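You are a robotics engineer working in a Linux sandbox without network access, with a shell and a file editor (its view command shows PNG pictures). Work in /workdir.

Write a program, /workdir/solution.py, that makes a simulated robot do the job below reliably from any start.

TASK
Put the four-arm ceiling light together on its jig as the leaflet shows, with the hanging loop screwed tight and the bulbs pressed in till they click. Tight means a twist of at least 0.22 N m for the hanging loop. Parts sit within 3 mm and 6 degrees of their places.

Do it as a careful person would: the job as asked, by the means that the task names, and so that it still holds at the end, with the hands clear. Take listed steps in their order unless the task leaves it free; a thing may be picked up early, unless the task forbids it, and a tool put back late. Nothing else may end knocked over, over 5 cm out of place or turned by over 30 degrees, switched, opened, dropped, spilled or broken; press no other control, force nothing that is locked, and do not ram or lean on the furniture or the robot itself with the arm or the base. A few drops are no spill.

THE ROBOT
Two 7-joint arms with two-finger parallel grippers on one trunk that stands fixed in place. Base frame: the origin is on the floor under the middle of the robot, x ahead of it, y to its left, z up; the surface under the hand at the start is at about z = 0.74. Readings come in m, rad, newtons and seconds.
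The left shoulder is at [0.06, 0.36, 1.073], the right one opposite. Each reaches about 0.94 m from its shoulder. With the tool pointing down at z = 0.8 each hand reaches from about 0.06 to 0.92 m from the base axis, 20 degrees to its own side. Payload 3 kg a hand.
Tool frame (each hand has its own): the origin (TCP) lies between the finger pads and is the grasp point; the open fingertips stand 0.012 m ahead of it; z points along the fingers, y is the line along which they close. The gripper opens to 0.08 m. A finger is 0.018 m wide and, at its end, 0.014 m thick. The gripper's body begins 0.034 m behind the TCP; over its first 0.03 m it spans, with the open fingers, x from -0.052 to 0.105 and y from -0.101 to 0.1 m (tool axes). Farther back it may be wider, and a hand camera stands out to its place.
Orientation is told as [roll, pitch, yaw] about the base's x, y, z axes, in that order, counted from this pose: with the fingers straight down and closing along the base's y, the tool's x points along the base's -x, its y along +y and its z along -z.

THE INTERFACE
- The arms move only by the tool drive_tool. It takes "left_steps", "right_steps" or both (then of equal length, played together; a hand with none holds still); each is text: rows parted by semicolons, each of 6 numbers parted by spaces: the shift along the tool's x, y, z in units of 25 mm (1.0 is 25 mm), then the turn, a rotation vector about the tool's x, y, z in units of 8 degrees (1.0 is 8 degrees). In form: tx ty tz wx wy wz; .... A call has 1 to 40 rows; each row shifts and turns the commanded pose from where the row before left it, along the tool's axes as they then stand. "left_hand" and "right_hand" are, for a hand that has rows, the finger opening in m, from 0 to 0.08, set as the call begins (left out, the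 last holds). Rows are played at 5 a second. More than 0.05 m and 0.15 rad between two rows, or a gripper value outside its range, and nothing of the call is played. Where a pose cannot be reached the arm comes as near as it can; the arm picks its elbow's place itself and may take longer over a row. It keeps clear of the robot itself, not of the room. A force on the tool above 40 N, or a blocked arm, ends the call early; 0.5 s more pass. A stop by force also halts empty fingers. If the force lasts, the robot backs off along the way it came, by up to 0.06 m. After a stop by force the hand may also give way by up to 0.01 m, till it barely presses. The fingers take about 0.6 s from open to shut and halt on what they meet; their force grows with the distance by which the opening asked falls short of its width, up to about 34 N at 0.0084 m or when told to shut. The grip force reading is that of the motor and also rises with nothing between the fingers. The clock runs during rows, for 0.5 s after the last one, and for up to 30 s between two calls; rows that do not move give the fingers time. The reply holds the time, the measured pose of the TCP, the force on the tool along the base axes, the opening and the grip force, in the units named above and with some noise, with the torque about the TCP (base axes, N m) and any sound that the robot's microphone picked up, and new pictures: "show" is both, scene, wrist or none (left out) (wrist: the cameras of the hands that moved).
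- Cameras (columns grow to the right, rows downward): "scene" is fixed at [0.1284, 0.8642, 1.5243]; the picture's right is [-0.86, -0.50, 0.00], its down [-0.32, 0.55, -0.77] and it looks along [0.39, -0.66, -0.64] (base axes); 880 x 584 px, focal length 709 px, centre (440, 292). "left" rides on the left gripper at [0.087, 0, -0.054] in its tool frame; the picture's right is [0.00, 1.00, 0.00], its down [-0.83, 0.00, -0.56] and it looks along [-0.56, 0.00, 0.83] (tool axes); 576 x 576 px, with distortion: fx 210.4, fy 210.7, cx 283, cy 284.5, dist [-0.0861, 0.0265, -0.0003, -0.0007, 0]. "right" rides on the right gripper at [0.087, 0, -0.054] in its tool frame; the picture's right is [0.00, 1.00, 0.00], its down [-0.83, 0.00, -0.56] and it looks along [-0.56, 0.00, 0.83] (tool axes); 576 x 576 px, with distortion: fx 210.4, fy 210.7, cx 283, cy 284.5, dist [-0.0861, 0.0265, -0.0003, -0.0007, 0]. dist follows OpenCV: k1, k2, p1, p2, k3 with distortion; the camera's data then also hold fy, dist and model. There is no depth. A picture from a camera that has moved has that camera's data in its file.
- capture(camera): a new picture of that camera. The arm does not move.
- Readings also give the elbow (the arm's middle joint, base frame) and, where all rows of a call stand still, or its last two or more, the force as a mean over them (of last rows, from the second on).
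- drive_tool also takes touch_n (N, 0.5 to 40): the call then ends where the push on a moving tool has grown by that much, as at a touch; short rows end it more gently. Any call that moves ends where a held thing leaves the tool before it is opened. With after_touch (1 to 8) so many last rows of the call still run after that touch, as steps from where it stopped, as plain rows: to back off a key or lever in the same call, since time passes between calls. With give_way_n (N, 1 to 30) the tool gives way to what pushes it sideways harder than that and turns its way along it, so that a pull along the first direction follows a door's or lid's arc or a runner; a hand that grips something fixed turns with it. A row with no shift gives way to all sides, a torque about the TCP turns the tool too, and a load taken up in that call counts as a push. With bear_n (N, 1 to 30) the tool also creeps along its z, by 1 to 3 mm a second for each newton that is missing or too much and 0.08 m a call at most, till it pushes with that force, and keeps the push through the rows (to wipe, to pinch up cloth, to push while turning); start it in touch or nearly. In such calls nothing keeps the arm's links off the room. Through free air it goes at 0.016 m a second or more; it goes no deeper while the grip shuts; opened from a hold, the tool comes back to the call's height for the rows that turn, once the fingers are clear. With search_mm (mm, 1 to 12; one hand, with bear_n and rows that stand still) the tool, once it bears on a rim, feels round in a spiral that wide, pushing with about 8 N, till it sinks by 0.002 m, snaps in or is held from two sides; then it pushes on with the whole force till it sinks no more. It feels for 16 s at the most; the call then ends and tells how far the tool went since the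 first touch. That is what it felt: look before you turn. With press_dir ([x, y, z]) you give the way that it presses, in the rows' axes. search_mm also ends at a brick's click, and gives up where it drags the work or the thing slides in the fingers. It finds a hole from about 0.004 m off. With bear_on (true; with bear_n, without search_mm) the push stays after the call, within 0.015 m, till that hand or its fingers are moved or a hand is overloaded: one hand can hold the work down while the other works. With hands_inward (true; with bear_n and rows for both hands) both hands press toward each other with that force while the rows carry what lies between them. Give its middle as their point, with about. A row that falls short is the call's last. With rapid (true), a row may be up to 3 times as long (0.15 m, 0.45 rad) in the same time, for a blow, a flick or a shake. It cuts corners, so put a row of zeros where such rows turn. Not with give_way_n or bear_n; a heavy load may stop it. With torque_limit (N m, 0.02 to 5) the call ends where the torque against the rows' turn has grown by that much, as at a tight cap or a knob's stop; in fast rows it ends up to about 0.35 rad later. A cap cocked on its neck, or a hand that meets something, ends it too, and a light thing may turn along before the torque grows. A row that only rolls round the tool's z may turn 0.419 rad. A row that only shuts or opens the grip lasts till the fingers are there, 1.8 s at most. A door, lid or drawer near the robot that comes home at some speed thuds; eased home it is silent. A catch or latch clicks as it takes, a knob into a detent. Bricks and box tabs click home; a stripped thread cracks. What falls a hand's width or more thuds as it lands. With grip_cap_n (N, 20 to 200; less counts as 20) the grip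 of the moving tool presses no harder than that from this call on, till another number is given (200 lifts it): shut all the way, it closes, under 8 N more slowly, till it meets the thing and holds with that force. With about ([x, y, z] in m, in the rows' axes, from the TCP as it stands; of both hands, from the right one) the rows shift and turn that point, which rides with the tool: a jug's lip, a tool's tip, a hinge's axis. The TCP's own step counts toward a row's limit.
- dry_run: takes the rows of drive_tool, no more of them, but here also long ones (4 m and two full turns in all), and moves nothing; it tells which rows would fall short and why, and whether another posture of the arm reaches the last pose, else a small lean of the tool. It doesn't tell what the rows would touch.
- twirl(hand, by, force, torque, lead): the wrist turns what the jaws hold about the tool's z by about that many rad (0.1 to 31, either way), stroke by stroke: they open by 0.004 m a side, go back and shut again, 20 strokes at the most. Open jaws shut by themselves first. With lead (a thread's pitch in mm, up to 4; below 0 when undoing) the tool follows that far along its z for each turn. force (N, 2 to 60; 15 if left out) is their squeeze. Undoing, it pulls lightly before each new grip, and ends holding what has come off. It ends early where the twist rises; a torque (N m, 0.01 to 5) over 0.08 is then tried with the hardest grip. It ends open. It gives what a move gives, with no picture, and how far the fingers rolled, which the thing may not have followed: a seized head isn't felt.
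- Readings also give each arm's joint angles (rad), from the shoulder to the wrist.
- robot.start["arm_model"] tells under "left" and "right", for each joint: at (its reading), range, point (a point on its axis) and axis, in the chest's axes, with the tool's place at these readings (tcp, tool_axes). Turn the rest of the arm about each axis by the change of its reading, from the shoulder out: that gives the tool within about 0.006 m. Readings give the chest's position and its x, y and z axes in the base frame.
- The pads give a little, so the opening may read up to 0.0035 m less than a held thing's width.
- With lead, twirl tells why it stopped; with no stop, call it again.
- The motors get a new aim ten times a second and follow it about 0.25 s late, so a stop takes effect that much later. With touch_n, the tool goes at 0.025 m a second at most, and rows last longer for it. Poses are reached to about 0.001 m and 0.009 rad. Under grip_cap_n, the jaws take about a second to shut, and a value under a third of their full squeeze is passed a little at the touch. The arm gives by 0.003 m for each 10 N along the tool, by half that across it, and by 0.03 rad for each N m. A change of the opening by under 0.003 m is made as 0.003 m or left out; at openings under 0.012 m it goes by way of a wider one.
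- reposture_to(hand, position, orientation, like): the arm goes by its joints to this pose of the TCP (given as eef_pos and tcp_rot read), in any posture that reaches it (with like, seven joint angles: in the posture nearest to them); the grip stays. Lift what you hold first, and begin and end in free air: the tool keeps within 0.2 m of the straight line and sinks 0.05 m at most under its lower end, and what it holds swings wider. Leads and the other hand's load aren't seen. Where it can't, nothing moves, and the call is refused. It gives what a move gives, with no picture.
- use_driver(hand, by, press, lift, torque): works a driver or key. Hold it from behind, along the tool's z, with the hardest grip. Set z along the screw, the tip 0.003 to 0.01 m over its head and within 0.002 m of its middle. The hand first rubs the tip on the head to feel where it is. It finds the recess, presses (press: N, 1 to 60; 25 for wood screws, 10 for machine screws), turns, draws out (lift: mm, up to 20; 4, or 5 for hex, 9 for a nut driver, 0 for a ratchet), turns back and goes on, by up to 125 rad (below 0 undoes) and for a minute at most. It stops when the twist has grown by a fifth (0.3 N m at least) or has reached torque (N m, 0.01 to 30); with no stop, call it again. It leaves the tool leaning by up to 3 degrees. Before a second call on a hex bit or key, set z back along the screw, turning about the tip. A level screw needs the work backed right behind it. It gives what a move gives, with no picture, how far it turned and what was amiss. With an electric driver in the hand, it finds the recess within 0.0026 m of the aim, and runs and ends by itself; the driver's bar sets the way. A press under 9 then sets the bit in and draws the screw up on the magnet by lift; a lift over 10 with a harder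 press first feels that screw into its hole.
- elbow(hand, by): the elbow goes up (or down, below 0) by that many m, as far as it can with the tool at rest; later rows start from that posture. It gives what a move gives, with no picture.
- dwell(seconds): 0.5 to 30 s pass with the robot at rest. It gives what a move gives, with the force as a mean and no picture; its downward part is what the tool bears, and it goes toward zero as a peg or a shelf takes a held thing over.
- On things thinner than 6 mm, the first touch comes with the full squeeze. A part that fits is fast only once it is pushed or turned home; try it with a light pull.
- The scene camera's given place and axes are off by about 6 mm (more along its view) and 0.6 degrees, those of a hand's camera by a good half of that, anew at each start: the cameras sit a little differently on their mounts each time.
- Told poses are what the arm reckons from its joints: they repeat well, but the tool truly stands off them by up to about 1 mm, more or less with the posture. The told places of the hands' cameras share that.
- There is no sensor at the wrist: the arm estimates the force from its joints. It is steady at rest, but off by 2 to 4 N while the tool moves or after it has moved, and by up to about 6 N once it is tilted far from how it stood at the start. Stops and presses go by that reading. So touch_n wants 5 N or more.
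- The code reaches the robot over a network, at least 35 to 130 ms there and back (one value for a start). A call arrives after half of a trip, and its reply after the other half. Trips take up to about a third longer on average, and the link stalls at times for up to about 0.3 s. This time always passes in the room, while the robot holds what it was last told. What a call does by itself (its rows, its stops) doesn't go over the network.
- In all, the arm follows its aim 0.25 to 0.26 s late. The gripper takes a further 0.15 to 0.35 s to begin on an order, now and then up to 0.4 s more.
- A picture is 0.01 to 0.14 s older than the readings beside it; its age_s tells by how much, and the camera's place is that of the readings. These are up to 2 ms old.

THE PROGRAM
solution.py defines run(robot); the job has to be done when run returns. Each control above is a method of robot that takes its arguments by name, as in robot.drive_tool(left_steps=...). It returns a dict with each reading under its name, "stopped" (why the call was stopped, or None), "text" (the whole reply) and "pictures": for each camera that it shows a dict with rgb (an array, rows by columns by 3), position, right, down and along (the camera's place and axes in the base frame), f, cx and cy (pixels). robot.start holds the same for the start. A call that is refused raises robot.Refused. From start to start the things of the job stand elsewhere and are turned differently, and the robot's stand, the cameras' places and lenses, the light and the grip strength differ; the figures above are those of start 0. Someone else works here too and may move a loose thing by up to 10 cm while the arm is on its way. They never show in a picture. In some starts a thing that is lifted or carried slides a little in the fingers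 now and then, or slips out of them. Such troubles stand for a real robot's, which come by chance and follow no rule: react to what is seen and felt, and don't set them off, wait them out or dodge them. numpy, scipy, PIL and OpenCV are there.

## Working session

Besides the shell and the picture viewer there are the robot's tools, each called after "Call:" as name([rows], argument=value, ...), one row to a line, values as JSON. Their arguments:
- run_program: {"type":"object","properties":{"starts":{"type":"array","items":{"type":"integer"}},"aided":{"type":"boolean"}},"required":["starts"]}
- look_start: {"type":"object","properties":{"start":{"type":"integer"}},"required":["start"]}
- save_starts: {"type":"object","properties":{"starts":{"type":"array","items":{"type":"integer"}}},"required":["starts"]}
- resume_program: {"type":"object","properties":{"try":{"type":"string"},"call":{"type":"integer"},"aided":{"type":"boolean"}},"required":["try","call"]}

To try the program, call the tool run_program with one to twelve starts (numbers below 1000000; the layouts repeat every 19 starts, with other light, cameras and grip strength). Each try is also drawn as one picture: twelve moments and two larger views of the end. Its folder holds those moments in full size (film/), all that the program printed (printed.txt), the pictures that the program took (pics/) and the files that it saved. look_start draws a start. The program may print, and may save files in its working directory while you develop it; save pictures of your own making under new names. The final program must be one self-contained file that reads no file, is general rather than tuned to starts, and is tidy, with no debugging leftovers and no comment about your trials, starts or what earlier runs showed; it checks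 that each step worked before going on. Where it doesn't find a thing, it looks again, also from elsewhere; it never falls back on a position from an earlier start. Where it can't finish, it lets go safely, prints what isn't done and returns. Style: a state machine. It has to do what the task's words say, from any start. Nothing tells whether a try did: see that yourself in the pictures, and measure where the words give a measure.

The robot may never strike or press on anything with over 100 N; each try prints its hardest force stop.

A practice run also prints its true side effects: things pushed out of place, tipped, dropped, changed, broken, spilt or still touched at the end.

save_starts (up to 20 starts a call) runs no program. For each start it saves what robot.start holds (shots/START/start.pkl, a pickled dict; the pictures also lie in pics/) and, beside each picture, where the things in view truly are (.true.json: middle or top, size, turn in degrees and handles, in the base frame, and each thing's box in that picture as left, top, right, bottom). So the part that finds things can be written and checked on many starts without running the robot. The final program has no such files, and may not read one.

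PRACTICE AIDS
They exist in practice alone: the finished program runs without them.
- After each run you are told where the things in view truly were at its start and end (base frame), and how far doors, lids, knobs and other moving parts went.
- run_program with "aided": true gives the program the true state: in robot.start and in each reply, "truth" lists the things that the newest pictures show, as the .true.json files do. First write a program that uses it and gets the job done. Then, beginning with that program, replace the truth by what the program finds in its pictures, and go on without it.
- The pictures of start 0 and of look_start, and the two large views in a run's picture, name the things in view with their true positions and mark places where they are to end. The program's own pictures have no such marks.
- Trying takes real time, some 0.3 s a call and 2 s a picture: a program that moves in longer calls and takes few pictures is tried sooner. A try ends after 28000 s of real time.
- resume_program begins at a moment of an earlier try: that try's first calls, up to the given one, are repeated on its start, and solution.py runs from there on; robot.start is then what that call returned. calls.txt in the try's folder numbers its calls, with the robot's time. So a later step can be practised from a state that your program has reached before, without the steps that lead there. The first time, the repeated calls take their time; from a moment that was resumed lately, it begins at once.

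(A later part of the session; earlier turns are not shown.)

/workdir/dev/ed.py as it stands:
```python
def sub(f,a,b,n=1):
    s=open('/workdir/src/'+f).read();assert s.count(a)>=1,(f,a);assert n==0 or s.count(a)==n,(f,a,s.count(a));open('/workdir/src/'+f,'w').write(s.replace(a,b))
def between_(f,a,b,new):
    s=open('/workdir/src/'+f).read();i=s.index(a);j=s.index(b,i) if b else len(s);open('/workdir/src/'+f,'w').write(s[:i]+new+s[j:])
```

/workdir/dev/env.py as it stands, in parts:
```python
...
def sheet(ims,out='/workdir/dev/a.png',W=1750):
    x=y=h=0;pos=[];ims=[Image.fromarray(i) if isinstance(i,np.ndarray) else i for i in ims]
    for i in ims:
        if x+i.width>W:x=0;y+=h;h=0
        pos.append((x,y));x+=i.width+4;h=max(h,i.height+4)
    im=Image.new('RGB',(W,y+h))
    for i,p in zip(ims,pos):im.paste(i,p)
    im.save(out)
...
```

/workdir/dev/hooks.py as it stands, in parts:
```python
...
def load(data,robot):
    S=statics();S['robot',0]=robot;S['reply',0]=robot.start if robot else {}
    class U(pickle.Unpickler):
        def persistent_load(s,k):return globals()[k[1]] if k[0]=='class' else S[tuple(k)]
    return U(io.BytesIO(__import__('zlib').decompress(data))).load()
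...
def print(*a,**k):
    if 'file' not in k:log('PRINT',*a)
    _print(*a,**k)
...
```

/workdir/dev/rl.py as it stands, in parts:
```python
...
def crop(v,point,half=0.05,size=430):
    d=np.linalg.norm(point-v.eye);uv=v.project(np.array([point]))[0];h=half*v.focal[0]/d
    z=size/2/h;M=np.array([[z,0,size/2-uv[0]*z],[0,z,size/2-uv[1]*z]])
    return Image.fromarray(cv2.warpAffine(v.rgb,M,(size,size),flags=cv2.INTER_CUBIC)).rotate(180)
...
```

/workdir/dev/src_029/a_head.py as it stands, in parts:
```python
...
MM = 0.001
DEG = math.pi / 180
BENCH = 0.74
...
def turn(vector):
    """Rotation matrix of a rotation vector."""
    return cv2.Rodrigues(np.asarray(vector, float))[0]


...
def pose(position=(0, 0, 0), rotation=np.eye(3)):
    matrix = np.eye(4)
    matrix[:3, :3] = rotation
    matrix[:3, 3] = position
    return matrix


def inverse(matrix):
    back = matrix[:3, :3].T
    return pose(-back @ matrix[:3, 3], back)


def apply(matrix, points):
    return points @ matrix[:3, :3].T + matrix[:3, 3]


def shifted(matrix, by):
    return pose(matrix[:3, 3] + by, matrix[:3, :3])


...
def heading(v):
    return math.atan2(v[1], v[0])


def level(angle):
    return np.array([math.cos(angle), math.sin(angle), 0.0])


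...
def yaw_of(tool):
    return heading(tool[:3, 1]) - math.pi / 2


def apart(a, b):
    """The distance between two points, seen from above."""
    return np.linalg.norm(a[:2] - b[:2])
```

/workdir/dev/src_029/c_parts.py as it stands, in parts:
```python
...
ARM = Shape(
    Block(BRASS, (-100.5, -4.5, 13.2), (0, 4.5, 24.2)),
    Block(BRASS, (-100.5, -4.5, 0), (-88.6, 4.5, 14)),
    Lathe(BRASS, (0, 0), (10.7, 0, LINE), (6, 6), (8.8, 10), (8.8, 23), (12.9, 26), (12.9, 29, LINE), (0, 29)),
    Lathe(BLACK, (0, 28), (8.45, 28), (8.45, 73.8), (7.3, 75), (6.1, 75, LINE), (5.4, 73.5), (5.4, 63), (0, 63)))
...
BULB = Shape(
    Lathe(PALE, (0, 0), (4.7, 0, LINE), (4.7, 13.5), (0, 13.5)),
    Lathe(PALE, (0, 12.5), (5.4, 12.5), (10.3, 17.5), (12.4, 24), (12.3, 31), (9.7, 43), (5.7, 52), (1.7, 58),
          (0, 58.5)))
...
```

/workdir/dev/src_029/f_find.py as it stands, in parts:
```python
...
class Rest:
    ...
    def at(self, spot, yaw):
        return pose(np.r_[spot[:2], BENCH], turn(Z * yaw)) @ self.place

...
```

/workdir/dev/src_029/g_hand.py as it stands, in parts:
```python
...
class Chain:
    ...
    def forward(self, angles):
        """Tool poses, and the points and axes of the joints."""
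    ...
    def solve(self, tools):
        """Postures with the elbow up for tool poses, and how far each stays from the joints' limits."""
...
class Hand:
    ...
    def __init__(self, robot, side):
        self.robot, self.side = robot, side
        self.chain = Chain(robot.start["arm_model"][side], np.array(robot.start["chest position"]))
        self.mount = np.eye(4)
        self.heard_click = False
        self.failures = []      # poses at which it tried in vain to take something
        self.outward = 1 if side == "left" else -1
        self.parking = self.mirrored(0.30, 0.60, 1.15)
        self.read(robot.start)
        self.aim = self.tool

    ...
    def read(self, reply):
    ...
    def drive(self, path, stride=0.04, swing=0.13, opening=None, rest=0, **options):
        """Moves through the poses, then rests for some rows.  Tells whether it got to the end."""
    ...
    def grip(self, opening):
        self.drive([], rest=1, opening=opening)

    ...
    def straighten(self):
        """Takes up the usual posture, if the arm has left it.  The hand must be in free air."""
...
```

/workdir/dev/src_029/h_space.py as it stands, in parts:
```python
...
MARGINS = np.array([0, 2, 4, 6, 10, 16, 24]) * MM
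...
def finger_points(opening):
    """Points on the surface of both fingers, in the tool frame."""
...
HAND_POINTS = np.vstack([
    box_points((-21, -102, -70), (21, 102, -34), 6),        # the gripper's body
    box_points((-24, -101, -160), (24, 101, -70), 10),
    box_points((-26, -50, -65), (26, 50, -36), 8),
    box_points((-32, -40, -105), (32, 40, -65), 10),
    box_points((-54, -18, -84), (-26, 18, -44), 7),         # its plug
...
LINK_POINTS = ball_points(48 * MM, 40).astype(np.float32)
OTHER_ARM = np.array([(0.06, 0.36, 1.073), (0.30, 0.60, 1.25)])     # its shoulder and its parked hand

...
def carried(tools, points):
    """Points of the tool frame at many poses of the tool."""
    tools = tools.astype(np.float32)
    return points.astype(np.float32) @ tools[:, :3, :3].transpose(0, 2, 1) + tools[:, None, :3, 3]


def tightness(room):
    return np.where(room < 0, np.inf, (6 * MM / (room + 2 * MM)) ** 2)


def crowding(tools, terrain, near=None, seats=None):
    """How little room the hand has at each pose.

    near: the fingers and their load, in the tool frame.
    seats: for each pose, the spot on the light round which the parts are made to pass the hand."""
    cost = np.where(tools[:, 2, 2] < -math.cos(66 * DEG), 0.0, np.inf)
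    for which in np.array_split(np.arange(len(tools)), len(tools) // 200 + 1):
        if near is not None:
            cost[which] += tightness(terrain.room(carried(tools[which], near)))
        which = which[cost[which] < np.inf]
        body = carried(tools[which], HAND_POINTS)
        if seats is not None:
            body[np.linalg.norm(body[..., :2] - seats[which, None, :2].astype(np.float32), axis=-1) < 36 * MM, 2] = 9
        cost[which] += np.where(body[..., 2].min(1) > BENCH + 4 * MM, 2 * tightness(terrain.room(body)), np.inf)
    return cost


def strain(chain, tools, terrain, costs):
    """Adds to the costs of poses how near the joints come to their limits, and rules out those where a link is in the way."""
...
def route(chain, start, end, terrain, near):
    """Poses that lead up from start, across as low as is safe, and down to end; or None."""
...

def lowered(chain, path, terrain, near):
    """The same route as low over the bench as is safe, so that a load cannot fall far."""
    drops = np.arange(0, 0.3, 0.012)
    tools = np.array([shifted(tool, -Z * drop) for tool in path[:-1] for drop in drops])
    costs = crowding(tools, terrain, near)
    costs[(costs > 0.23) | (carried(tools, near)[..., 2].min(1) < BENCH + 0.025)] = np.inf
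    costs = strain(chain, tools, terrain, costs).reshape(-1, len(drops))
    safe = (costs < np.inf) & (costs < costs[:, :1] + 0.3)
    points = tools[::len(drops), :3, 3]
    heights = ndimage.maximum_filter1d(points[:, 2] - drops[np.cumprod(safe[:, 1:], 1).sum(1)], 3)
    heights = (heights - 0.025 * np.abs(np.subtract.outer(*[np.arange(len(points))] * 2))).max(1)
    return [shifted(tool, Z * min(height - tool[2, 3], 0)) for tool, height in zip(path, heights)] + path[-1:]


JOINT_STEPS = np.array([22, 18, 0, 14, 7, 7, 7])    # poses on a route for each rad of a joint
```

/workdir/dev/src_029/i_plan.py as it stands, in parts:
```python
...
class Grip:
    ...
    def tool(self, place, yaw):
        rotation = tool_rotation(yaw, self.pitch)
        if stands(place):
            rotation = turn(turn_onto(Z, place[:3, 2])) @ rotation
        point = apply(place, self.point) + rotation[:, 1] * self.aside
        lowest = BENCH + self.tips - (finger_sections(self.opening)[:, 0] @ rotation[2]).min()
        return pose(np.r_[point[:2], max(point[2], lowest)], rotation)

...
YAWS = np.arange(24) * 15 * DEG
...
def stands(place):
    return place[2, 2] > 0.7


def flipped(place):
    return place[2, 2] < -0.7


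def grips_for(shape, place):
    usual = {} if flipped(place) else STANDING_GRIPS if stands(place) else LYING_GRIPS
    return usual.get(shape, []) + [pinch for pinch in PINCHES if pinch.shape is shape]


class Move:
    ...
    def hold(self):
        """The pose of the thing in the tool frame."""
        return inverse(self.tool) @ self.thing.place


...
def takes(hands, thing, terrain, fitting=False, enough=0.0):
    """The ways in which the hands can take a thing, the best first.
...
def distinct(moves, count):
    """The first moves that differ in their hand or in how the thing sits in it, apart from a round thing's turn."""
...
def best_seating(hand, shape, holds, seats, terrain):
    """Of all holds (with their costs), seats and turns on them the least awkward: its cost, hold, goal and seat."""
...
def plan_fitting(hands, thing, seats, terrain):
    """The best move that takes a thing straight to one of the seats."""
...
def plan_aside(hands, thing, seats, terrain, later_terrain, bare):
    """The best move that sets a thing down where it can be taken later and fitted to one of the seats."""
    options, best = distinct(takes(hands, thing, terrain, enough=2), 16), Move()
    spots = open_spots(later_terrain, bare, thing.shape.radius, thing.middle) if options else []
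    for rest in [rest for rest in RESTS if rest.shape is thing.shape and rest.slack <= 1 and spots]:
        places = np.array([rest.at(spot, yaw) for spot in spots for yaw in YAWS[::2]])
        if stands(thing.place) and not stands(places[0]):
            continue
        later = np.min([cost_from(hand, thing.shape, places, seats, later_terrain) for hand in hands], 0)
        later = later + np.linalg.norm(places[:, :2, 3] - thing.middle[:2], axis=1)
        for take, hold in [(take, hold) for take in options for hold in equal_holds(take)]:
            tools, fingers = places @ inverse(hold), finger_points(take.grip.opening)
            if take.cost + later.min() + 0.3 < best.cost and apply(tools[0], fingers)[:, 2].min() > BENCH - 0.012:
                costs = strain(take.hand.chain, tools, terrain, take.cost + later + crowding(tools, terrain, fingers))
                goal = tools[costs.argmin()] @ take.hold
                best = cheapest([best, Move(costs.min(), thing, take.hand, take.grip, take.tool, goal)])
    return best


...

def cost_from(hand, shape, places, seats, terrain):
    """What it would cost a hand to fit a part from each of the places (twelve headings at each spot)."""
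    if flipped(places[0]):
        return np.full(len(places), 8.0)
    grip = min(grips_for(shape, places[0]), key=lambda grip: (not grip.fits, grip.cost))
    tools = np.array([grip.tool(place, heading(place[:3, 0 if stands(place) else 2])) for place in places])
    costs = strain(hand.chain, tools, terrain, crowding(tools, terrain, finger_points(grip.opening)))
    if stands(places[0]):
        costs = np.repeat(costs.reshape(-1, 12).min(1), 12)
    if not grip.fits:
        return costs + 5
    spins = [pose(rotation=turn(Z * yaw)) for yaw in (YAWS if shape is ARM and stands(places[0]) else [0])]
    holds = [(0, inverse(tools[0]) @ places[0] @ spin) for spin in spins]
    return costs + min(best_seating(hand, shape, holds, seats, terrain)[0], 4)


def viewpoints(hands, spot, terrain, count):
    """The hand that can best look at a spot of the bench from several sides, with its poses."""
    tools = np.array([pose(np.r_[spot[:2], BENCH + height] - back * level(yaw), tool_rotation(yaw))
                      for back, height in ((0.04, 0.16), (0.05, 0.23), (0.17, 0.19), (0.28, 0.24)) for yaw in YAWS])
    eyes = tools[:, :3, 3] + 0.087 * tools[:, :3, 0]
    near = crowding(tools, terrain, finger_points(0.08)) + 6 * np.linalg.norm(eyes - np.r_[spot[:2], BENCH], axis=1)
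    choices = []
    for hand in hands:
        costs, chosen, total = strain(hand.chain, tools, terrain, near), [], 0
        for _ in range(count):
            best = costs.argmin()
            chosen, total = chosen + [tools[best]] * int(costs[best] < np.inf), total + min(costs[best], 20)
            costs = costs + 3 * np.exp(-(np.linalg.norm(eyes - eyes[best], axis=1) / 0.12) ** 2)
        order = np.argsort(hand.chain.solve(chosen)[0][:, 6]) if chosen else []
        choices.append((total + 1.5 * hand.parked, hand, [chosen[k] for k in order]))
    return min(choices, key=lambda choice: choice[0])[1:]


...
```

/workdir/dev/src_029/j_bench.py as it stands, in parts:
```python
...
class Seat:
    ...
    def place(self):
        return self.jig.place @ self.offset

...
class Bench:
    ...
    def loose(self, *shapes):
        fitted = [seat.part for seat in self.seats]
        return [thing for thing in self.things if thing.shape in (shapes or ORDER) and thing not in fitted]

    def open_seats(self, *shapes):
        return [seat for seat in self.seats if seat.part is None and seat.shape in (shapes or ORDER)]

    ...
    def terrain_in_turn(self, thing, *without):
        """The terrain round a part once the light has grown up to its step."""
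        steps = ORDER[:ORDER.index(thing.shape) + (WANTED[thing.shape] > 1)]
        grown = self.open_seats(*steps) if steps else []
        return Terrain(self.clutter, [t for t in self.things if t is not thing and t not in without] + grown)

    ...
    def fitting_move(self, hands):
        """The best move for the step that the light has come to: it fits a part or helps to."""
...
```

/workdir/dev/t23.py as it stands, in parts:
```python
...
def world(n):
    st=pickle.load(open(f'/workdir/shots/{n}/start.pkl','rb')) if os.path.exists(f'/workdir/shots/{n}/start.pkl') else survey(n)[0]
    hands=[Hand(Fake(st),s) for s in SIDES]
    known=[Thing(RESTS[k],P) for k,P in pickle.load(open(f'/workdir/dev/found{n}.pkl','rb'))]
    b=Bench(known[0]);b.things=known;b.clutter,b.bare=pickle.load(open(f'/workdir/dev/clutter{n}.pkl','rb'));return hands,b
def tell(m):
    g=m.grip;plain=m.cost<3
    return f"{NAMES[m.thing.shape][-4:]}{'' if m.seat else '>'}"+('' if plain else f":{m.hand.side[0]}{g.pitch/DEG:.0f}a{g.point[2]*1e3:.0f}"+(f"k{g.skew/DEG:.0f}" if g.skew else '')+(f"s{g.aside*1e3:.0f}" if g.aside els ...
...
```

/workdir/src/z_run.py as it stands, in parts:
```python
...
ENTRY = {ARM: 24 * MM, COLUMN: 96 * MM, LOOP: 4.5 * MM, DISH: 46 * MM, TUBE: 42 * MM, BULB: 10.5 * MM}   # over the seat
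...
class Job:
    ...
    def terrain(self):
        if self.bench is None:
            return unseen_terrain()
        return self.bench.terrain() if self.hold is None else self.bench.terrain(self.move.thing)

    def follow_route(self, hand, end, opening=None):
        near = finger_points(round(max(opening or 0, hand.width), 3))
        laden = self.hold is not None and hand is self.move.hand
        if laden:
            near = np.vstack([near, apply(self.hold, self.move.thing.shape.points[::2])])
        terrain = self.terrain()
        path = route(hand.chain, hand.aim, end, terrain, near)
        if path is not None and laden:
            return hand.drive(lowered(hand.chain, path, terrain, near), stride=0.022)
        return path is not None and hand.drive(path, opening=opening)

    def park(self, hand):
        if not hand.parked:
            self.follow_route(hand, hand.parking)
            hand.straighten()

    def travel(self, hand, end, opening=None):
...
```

```bash
cd /workdir; tail -3 runs/029_start48/calls.txt; cat > dev/u9.py <<'E'
exec(open('/workdir/dev/t23.py').read().split("if __name__")[0])
exec(open('/workdir/src/z_run.py').read())
def tool_from(f):
    j=json.load(open(f));R=np.array([j['right'],j['down'],j['along']]).T
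    C=np.array([[0,1,0],[-.829,0,-.559],[-.559,0,.829]]).T
    Rt=Rotation.from_matrix(R@np.linalg.inv(C)).as_matrix();return pose(np.array(j['position'])-Rt@[.087,0,-.054],Rt)
for n,f in ((19,'029_start38/pics/527_right.json'),(10,'029_start48/pics/615_right.json')):
    hands,b=world(n);h=hands[1];T=tool_from('/workdir/runs/'+f)
    for s in b.seats:
        t=b.loose(s.shape)[0];s.part=t;t.place=s.place
    ter=b.terrain();near=finger_points(.039)
    print(n,T[:3,3]*1e3,'z',T[:3,2],'yaw',yaw_of(T)/DEG)
    ups=np.array([shifted(T,Z*z) for z in (-.045,0,.035,.07,.105,.14,.2)])
    a,l=h.chain.solve(ups);print(a,l,crowding(ups,ter,near),strain(h.chain,ups,ter,np.zeros(len(ups))),h.chain.limits.T,sep='\n')
    print(route(h.chain,T,h.parking,ter,near) is not None)
E
python dev/u9.py
```

```text
564 1689.0 s drive_tool
565 1697.7 s drive_tool
566 1698.9 s drive_tool
19 [778.5   45.61 912.44] z [ 0.24  0.9  -0.36] yaw 75.32900310573855
[[ 0.4   1.    0.    1.28  1.7   0.84 -2.21]
 [ 0.4   0.91  0.    1.33  1.66  0.83 -2.15]
 [ 0.4   0.84  0.    1.35  1.63  0.83 -2.1 ]
 [ 0.4   0.79  0.    1.37  1.59  0.83 -2.05]
 [ 0.4   0.74  0.    1.38  1.55  0.83 -1.99]
 [ 0.4   0.69  0.    1.37  1.51  0.83 -1.93]
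 [ 0.4   0.63  0.    1.35  1.43  0.84 -1.81]]
[0.73 0.73 0.73 0.73 0.73 0.73 0.74]
[inf inf inf inf inf inf inf]
[0.04 0.04 0.04 0.04 0.04 0.04 0.04]
[[-2.86 -1.73 -2.86  0.1  -2.86 -0.58 -3.65]
 [ 2.86  1.73  2.86  3.04  2.86  3.12  2.08]]
False
10 [ 460.46 -319.68  827.42] z [-0.69  0.   -0.72] yaw -0.12140037555303348
[[0.08 0.55 0.   2.12 0.06 1.23 0.04]
 [0.08 0.45 0.   2.14 0.06 1.32 0.04]
 [0.07 0.37 0.   2.15 0.06 1.39 0.04]
 [0.07 0.3  0.   2.14 0.05 1.46 0.05]
 [0.07 0.24 0.   2.13 0.05 1.54 0.05]
 [0.07 0.18 0.   2.11 0.05 1.62 0.05]
 [0.07 0.11 0.   2.04 0.05 1.76 0.06]]
[0.91 0.89 0.89 0.89 0.91 0.93 0.99]
[0.16 0.16 0.16 0.16 0.16 0.16 0.16]
[0.03 0.03 0.03 0.03 0.03 0.03 0.02]
[[-2.86 -1.73 -2.86  0.1  -2.86 -0.58 -3.65]
 [ 2.86  1.73  2.86  3.04  2.86  3.12  2.08]]
True
```

```bash
cd /workdir; tail -45 runs/029_start48/calls.txt | awk '{printf "%s:%s%s ",$1,$2,($4=="drive_tool"?"":$4)}'; echo; cat >> dev/env.py <<'E'
def tool_from(f):
    j=json.load(open(f));R=np.array([j['right'],j['down'],j['along']]).T
    C=np.array([[0,1,0],[-.829,0,-.559],[-.559,0,.829]]).T
    Rt=Rotation.from_matrix(R@np.linalg.inv(C)).as_matrix();return pose(np.array(j['position'])-Rt@[.087,0,-.054],Rt)
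E
cat > dev/last.py <<'E'
exec(open('/workdir/dev/env.py').read())
run,a,b=sys.argv[1],int(sys.argv[2]),int(sys.argv[3]);ims=[]
for f in sorted(glob.glob(f'/workdir/runs/{run}/pics/*.png')):
    k=int(os.path.basename(f).split('_')[0])
    if a<=k<=b and 'scene' not in f:
        T=tool_from(f[:-3]+'json');print(os.path.basename(f),(T[:3,3]*1e3).round(),'lean %.0f yaw %.0f'%(math.degrees(math.acos(-T[2,2])),yaw_of(T)/DEG))
        im=Image.open(f).convert('RGB').crop((88,40,488,440)).rotate(180).resize((344,344));ImageDraw.Draw(im).text((4,4),str(k),fill='yellow');ims.append(im)
sheet(ims)
E
python dev/last.py 029_start48 540 620
```

```text
522:1571.4 523:1572.3 524:1573.4 525:1577.8 526:1578.9 527:1580.3 528:1582.4 529:1583.4 530:1584.2 531:1587.0 532:1588.2 533:1590.0 534:1591.0 535:1593.9 536:1594.9 537:1595.7 538:1600.1 539:1601.2 540:1602.6 541:1604.8 542:1605.8 543:1606.5 544:1609.5 545:1610.7 546:1612.4 547:1613.4 548:1616.8 549:1617.8 550:1618.8 551:1623.2 552:1624.3 553:1625.7 554:1627.8 555:1628.8 556:1629.6 557:1632.5 558:1633.7 559:1635.4 560:1636.4 561:1645.3 562:1649.3 563:1687.9 564:1689.0 565:1697.7 566:1698.9 
545_right.png [779.  16. 898.] lean 48 yaw -45
547_right.png [780.  15. 885.] lean 47 yaw -45
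558_right.png [779.  16. 913.] lean 49 yaw -45
561_right.png [ 587. -264.  828.] lean 45 yaw -30
567_right.png [ 462. -320.  788.] lean 45 yaw -0
572_right.png [ 461. -320.  828.] lean 45 yaw 0
578_right.png [ 461. -319.  828.] lean 45 yaw 0
584_right.png [ 461. -320.  789.] lean 44 yaw 0
589_right.png [ 461. -320.  828.] lean 44 yaw 0
591_right.png [ 462. -320.  827.] lean 45 yaw 0
597_right.png [ 462. -319.  788.] lean 44 yaw 0
602_right.png [ 462. -320.  828.] lean 44 yaw -0
604_right.png [ 461. -319.  828.] lean 45 yaw -0
610_right.png [ 461. -320.  788.] lean 45 yaw -0
615_right.png [ 460. -320.  827.] lean 44 yaw -0
```

View /workdir/dev/a.png

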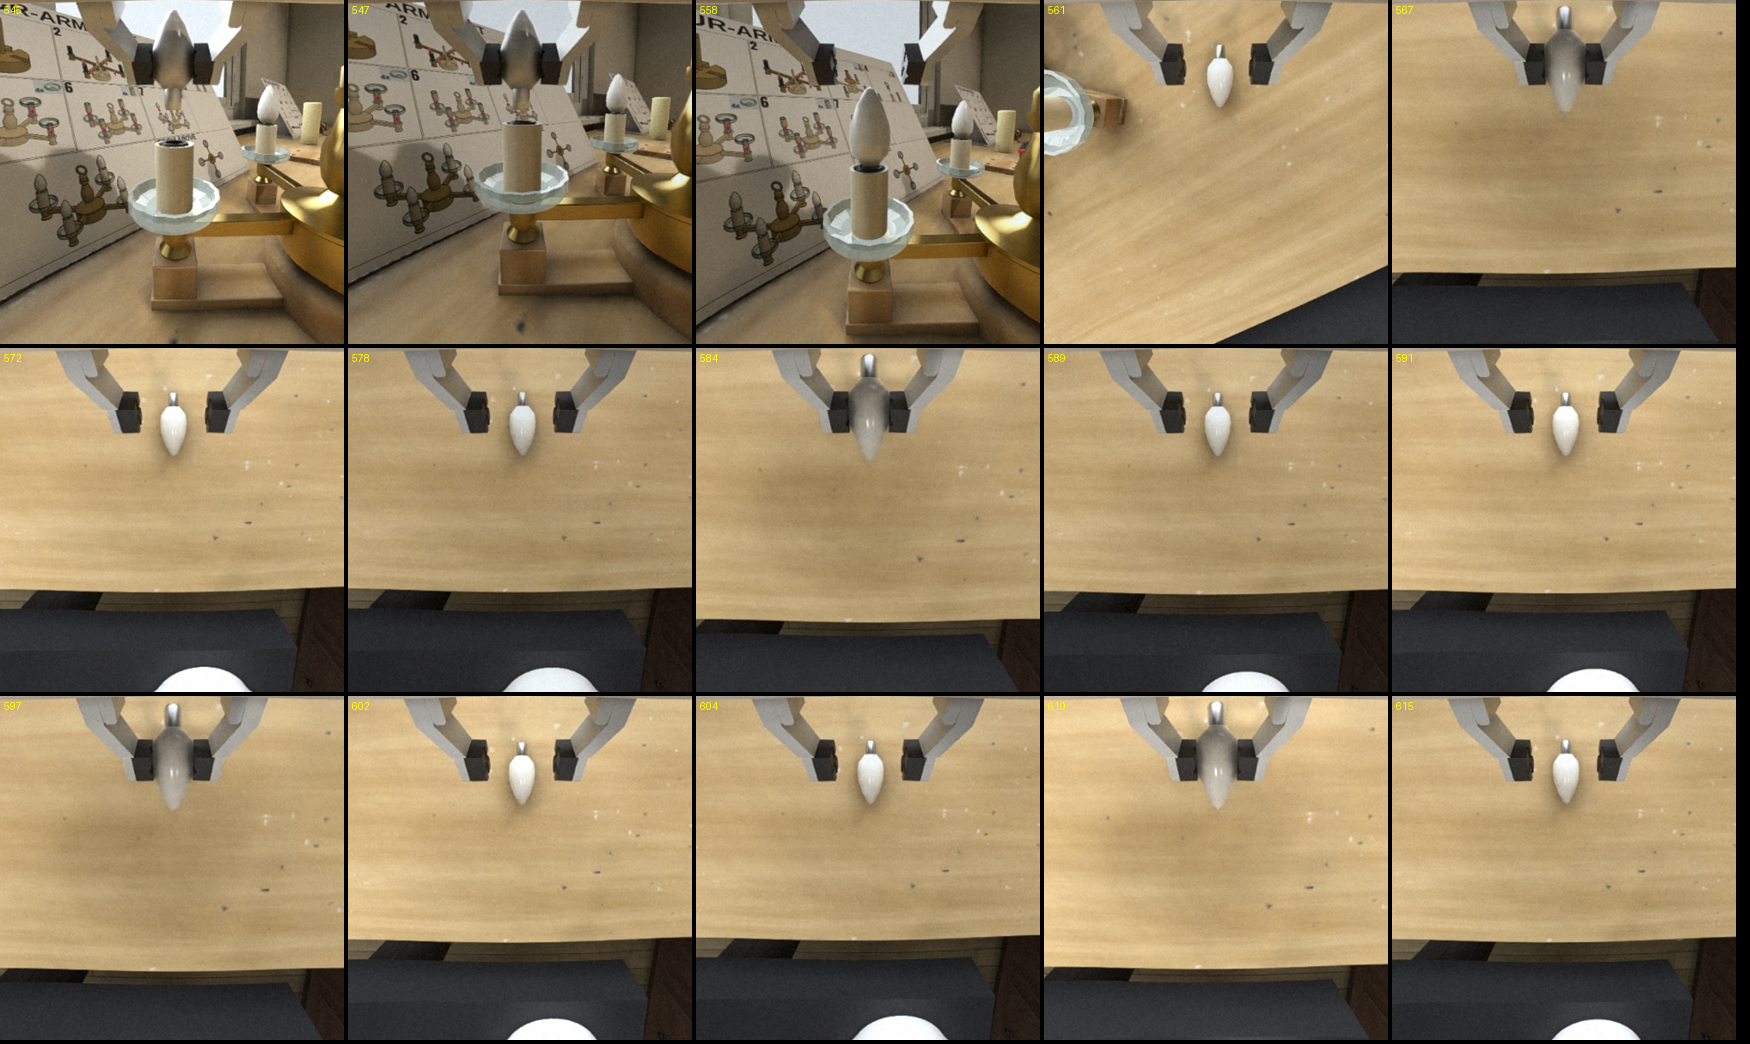

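```bash
cd /workdir; cat > dev/u9.py <<'E'
exec(open('/workdir/dev/t23.py').read().split("if __name__")[0])
exec(open('/workdir/src/z_run.py').read())
hands,b=world(10)
for s in b.seats:
    if s.shape is BULB and apart(s.place[:3,3],np.array([.619,.011]))<.02:continue
    t=b.loose(s.shape)[0];s.part=t;t.place=s.place
t,=b.loose(BULB);t.place=t.rest.at(np.array([.461,-.32]),-90*DEG);print(t.place[:3,2])
if t.place[0,2]>0:t.place=t.rest.at(np.array([.461,-.32]),90*DEG)
for k in range(6):
    m=b.fitting_move(hands);ter=b.terrain(t);hold=m.hold
    near=np.vstack([finger_points(round(m.grip.width,3)),apply(hold,m.thing.shape.points[::2])])
    st=shifted(m.tool,Z*.035);end=shifted(m.goal@inverse(hold),Z*(ENTRY[m.thing.shape]+.018 if m.seat else .03))
    print(m.hand.side,tell(m),m.cost,bool(m.seat),'end z',end[:3,2],'q',m.hand.chain.solve([st,end]),'route',route(m.hand.chain,st,end,ter,near) is not None, route(m.hand.chain,m.hand.parking,shifted(m.tool,Z*.07),b.terrain(),finger_points(.04)) is not None)
    m.hand.failures.append(m.tool)
E
python dev/u9.py; python dev/last.py 029_start48 0 540 | awk '{printf "%s ",$1}' | sed 's/.png//g;s/_left/l/g;s/_right/r/g'
```

```text
[-1.   -0.   -0.05]
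right bulb> 1.1891721920865106 False end z [ 0.35  0.61 -0.71] q (array([[0.08, 0.54, 0.  , 2.11, 0.06, 1.27, 0.04],
       [0.49, 0.37, 0.  , 2.48, 2.35, 0.56, 0.29]]), array([0.93, 0.46])) route True True
right bulb> 1.3890348047122258 False end z [-0.   -0.34 -0.94] q (array([[ 0.09,  0.32,  0.  ,  2.46,  0.05,  0.71,  0.05],
       [ 0.84,  0.63,  0.  ,  1.92, -0.3 ,  0.88, -0.5 ]]), array([0.58, 0.78])) route True True
right bulb> 1.6123779539655192 False end z [-0.3  -0.17 -0.94] q (array([[ 0.09,  0.32,  0.  ,  2.46,  0.05,  0.71, -3.09],
       [ 0.8 ,  0.89,  0.  ,  1.42,  0.1 ,  1.17, -2.92]]), array([0.56, 0.73])) route True True
right bulb> 2.890820749308268 False end z [-0.14 -0.31 -0.94] q (array([[ 0.06,  0.32,  0.  ,  2.48,  0.26,  0.67,  0.26],
       [ 0.81,  0.66,  0.  ,  1.86, -0.13,  0.96, -0.23]]), array([0.56, 0.86])) route True True
right bulb> 2.974417833804439 False end z [-0.03 -0.34 -0.94] q (array([[ 0.13,  0.32,  0.  ,  2.46, -0.16,  0.7 , -0.17],
       [ 0.88,  0.86,  0.  ,  1.48, -0.22,  1.1 , -0.48]]), array([0.57, 0.87])) route True True
right bulb> 2.9975401326523525 False end z [-0.28 -0.2  -0.94] q (array([[ 0.06,  0.32,  0.  ,  2.48,  0.26,  0.67, -2.88],
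       [ 0.81,  0.89,  0.  ,  1.41,  0.07,  1.18, -2.98]]), array([0.56, 0.67])) route True True
000l 000r 007l 010l 013l 016l 020l 023l 027l 030l 038r 041r 044r 046r 051r 054r 058r 061r 064r 071r 076r 080r 087r 092r 095r 102r 107r 116l 124l 127l 133l 137l 143l 145l 151l 154l 163l 166l 171l 179r 186r 188r 193r 197r 203r 205r 212r 219l 226l 228l 235l 244r 323r 325r 332r 334r 340r 347l 355l 357l 362l 369r 376r 378r 383r 388r 396r 401r 403r 411r 413r 418r 421r 428r 430r 435r 437r 443r 446r 451r 455r 461r 463r 468r 470r 476r 478r 483r 488r 495r 498r 500r 510r 514r 521r 523r 533r 536r 
```

```bash
cd /workdir; cat >> dev/u9.py <<'E'
for h in hands:h.failures=[]
seats=b.open_seats(BULB);ter=b.terrain(t)
print(seats[0].place[:3,3],plan_fitting(hands,t,seats,ter).cost)
for mv in distinct(takes(hands,t,ter,True,2),8):
    print(mv.hand.side,round(mv.cost,2),mv.grip.pitch/DEG,mv.hold[:3,2],'seat',best_seating(mv.hand,BULB,[(0,mv.hold)],seats,ter)[0],best_seating(mv.hand,BULB,[(0,mv.hold)],seats,b.terrain_in_turn(t))[0])
places=np.array([t.rest.at(np.array([.461,-.32]),y) for y in YAWS[::2]])
for h in hands:print(cost_from(h,BULB,places,seats,b.terrain_in_turn(t)))
E
python dev/u9.py | tail -13
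```

```text
right bulb> 1.6123779539655192 False end z [-0.3  -0.17 -0.94] q (array([[ 0.09,  0.32,  0.  ,  2.46,  0.05,  0.71, -3.09],
       [ 0.8 ,  0.89,  0.  ,  1.42,  0.1 ,  1.17, -2.92]]), array([0.56, 0.73])) route True True
right bulb> 2.890820749308268 False end z [-0.14 -0.31 -0.94] q (array([[ 0.06,  0.32,  0.  ,  2.48,  0.26,  0.67,  0.26],
       [ 0.81,  0.66,  0.  ,  1.86, -0.13,  0.96, -0.23]]), array([0.56, 0.86])) route True True
right bulb> 2.974417833804439 False end z [-0.03 -0.34 -0.94] q (array([[ 0.13,  0.32,  0.  ,  2.46, -0.16,  0.7 , -0.17],
       [ 0.88,  0.86,  0.  ,  1.48, -0.22,  1.1 , -0.48]]), array([0.57, 0.87])) route True True
right bulb> 2.9975401326523525 False end z [-0.28 -0.2  -0.94] q (array([[ 0.06,  0.32,  0.  ,  2.48,  0.26,  0.67, -2.88],
       [ 0.81,  0.89,  0.  ,  1.41,  0.07,  1.18, -2.98]]), array([0.56, 0.67])) route True True
[0.62 0.01 0.84] inf
right 0.18 45.0 [ 0.67 -0.    0.74] seat inf inf
right 0.23 35.0 [ 0.79 -0.    0.62] seat inf inf
[inf inf inf inf inf inf inf inf inf inf inf inf]
[4.23 4.2  4.19 4.18 4.19 4.2  4.22 4.25 4.29  inf 4.41 4.27]
```

```bash
cd /workdir; python - <<'E'
exec(open('/workdir/dev/ed.py').read())
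between_('h_space.py',"def crowding(","def lowered(",'''def crowding(tools, terrain, near=None, seats=None, lean=66 * DEG):
    """How little room the hand has at each pose.

    near: the fingers and their load, in the tool frame.
    seats: for each pose, the spot on the light round which the parts are made to pass the hand.
    lean: how far the hand may lean from the vertical."""
    cost = np.where(tools[:, 2, 2] <= -math.cos(lean), 0.0, np.inf)
    for which in np.array_split(np.arange(len(tools)), len(tools) // 200 + 1):
        if near is not None:
            cost[which] += tightness(terrain.room(carried(tools[which], near)))
        which = which[cost[which] < np.inf]
        body = carried(tools[which], HAND_POINTS)
        if seats is not None:
            body[np.linalg.norm(body[..., :2] - seats[which, None, :2].astype(np.float32), axis=-1) < 36 * MM, 2] = 9
        cost[which] += np.where(body[..., 2].min(1) > BENCH + 4 * MM, 2 * tightness(terrain.room(body)), np.inf)
    return cost


def links_clear(chain, postures, terrain):
    """Whether the links of an arm keep off the bench, the things on it and the other arm, in each posture."""
    tools, joints, _ = chain.forward(postures)
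    flange, wrist, elbow = tools[:, :3, 3] - 0.2 * tools[:, :3, 2], joints[:, 5], joints[:, 3]
    middles = np.stack([flange, *[wrist + (elbow - wrist) * k / 5 for k in range(4)]], 1)
    links = (middles[:, :, None].astype(np.float32) + LINK_POINTS).reshape(len(postures), -1, 3)
    clear = (terrain.room(links) == MARGINS[-1]) & (links[..., 2].min(1) > BENCH + 0.03)
    for point in OTHER_ARM * [1, -np.sign(chain.points[0, 1]), 1]:
        clear &= np.linalg.norm(middles - point, axis=-1).min(1) > 0.29
    return clear


def strain(chain, tools, terrain, costs):
    """Adds to the costs of poses how near the joints come to their limits, and rules out those where a link is in the way."""
    going, total = np.flatnonzero(costs < np.inf), np.full(len(tools), np.inf)
    if len(going):
        angles, leeway = chain.solve(tools[going])
        clear = (leeway > LEEWAY) & links_clear(chain, angles, terrain)
        total[going[clear]] = costs[going[clear]] + (0.15 / leeway[clear]) ** 2
    return total


def route(chain, start, end, terrain, near):
    """Poses that lead up from start, across as low as is safe, and down to end; or None."""
    floor = max(min(start[2, 3], end[2, 3]), BENCH + 0.07)
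    heights = np.arange(floor, max(floor + 0.01, BENCH + 0.43), 0.035)
    ends = [pose(np.r_[tool[:2, 3], max(height, tool[2, 3])], tool[:3, :3]) for tool in (start, end) for height in heights]
    angles, leeway = (each.reshape(2, len(heights), -1) for each in chain.solve(ends))
    if leeway[1, 0, 0] < 0:
        return None
    least = np.minimum(leeway[:, 0, 0] - 0.01, LEEWAY)
    best, best_cost = None, np.inf
    for k, height in enumerate(heights):
        tops = [np.flatnonzero(np.cumprod(leeway[side, :k + 1, 0] > least[side]))[-1] for side in (0, 1)]
        first, last = angles[0, tops[0]], angles[1, tops[1]]
        middle = chain.forward((first + last)[None] / 2)[0][0]
        middle[2, 3] = max(middle[2, 3], height)
        for pull in (0, 0.15):
            via, via_leeway = chain.solve([shifted(middle, -pull * level(heading(middle[:3, 3] - chain.points[0])))])
            if via_leeway[0] < max(least.min(), 0):
                continue
            postures = np.vstack([np.linspace(a, b, math.ceil(np.abs(b - a) @ JOINT_STEPS) + 2)
                                  for a, b in ((first, via[0]), (via[0], last))])
            path = chain.forward(postures)[0]
            nearest_limit = max(min(leeway[0, tops[0], 0], via_leeway[0], leeway[1, tops[1], 0]), LEEWAY)
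            cost = crowding(path, terrain, near, lean=math.pi).max() + (0.15 / nearest_limit) ** 2
            cost += 1.5 * (height - floor) + 2 * pull
            over_bench = carried(path, near)[..., 2].min() > BENCH + 0.015
            if cost < best_cost and over_bench and links_clear(chain, postures, terrain).all():
                best, best_cost = [ends[tops[0]], *path[1:-1], ends[len(heights) + tops[1]], end], cost
        if best_cost < 1.5 * (height - floor) + 0.45:
            break
    return best


''')
sub('h_space.py',"    costs = crowding(tools, terrain, near)\n    costs[(costs > 0.23)","    costs = crowding(tools, terrain, near, lean=math.pi)\n    costs[(costs > 0.23)")
sub('h_space.py',"OTHER_ARM = np.array(","LEEWAY = 0.06       # rad that the joints stay from their limits\nOTHER_ARM = np.array(")
sub('z_run.py','''        if path is not None and laden:
            return hand.drive(lowered(hand.chain, path, terrain, near), stride=0.022)
        return path is not None and hand.drive(path, opening=opening)

    def park(self, hand):
        if not hand.parked:
            self.follow_route(hand, hand.parking)
            hand.straighten()
''','''        if path is None:
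            return False
        if laden:
            arrived = hand.drive(lowered(hand.chain, path, terrain, near), stride=0.022)
        else:
            arrived = hand.drive(path, opening=opening)
        hand.way_back = path[-2::-1] if arrived else []
        return arrived

    def park(self, hand):
        if hand.parked:
            return
        if not self.follow_route(hand, hand.parking):
            hand.drive(hand.way_back or [shifted(hand.aim, Z * 0.05)])
            self.follow_route(hand, hand.parking)
        if hand.parked:
            hand.straighten()
''')
sub('g_hand.py',"        self.outward = 1","        self.way_back = []      # its last route, from the end to the start\n        self.outward = 1")
sub('i_plan.py',"""        later = np.min([cost_from(hand, thing.shape, places, seats, later_terrain) for hand in hands], 0)
        later = later + np.linalg.norm(""","""        later = cost_from(hands, thing.shape, places, seats, later_terrain) + np.linalg.norm(""")
between_('i_plan.py',"def cost_from(","def viewpoints(",'''def cost_from(hands, shape, places, seats, terrain):
    """What it would cost the better hand to fit a part from each of the places (twelve headings at each spot)."""
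    if flipped(places[0]):
        return np.full(len(places), 8.0)
    grip = min(grips_for(shape, places[0]), key=lambda grip: (not grip.fits, grip.cost))
    tools = np.array([grip.tool(place, heading(place[:3, 0 if stands(place) else 2])) for place in places])
    room = crowding(tools, terrain, finger_points(grip.opening))
    taking = np.array([strain(hand.chain, tools, terrain, room) for hand in hands])
    if stands(places[0]):
        taking = np.repeat(taking.reshape(len(hands), -1, 12).min(2), 12, 1)
    if not grip.fits:
        return taking.min(0) + 5
    spins = [pose(rotation=turn(Z * yaw)) for yaw in (YAWS if shape is ARM and stands(places[0]) else [0])]
    holds = [(0, inverse(tools[0]) @ places[0] @ spin) for spin in spins]
    seating = np.minimum([best_seating(hand, shape, holds, seats, terrain)[0] for hand in hands], 30)
    return (taking + seating[:, None]).min(0) - max(seating.min() - 4, 0)


''')
E
python dev/u9.py 2>&1 | head -3; sh dev/dev.sh
```

```text
[-1.   -0.   -0.05]
right bulb> 1.1891721920865106 False end z [ 0.35  0.61 -0.71] q (array([[0.08, 0.54, 0.  , 2.11, 0.06, 1.27, 0.04],
       [0.49, 0.37, 0.  , 2.48, 2.35, 0.56, 0.29]]), array([0.93, 0.46])) route True True
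2580 lines
```

```bash
cd /workdir; ls; ls dev | head -100; wc -l src/*.py; cat dev/dev.sh; cat dev/build.py
```

```text
dev
pics
runs
shots
solution.py
src
start0
a.png
acc.py
b.png
both.sh
build.py
c.png
cal1.pkl
cal10.pkl
cal11.pkl
cal12.pkl
cal13.pkl
cal14.pkl
cal15.pkl
cal16.pkl
cal17.pkl
cal18.pkl
cal19.pkl
cal2.pkl
cal3.pkl
cal4.pkl
cal5.pkl
cal6.pkl
cal7.pkl
cal8.pkl
cal9.pkl
cam.py
clutter1.pkl
clutter10.pkl
clutter11.pkl
clutter12.pkl
clutter13.pkl
clutter14.pkl
clutter15.pkl
clutter16.pkl
clutter17.pkl
clutter18.pkl
clutter19.pkl
clutter2.pkl
clutter3.pkl
clutter4.pkl
clutter5.pkl
clutter6.pkl
clutter7.pkl
clutter8.pkl
clutter9.pkl
col.pkl
dev.sh
dims.py
ed.py
env.py
faults.txt
found1.pkl
found10.pkl
found11.pkl
found12.pkl
found13.pkl
found14.pkl
found15.pkl
found16.pkl
found17.pkl
found18.pkl
found19.pkl
found2.pkl
found3.pkl
found4.pkl
found5.pkl
found6.pkl
found7.pkl
found8.pkl
found9.pkl
hooks.py
last.py
lg.sh
lib0.py
m0.png
m1.png
m2.png
m3.png
m4.png
mont.py
o1
o2
resume.txt
rl.py
src_025
src_026
src_027
src_029
sum.py
t1.py
t10.py
t11.py
t12.py
t13.py
t14.py
t15.py
t16.py
t17.py
t18.py
t19.py
   103 src/a_head.py
   176 src/b_solids.py
    68 src/c_parts.py
   194 src/d_view.py
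   114 src/e_fit.py
   306 src/f_find.py
   168 src/g_hand.py
   216 src/h_space.py
   324 src/i_plan.py
   207 src/j_bench.py
   537 src/z_run.py
  2413 total
cd /workdir; python dev/build.py src/z_run.py dev/hooks.py && python -c "import solution"
import glob,sys
parts=sorted(glob.glob('/workdir/src/[a-y]_*.py'))
s=''.join(open(f).read() for f in parts)
if len(sys.argv)>1:
    for f in sys.argv[1:]:s+='\n\n'+open(f).read()
else: s+=open('/workdir/src/z_run.py').read()
open('/workdir/solution.py','w').write(s)
print(len(s.splitlines()),'lines')
```

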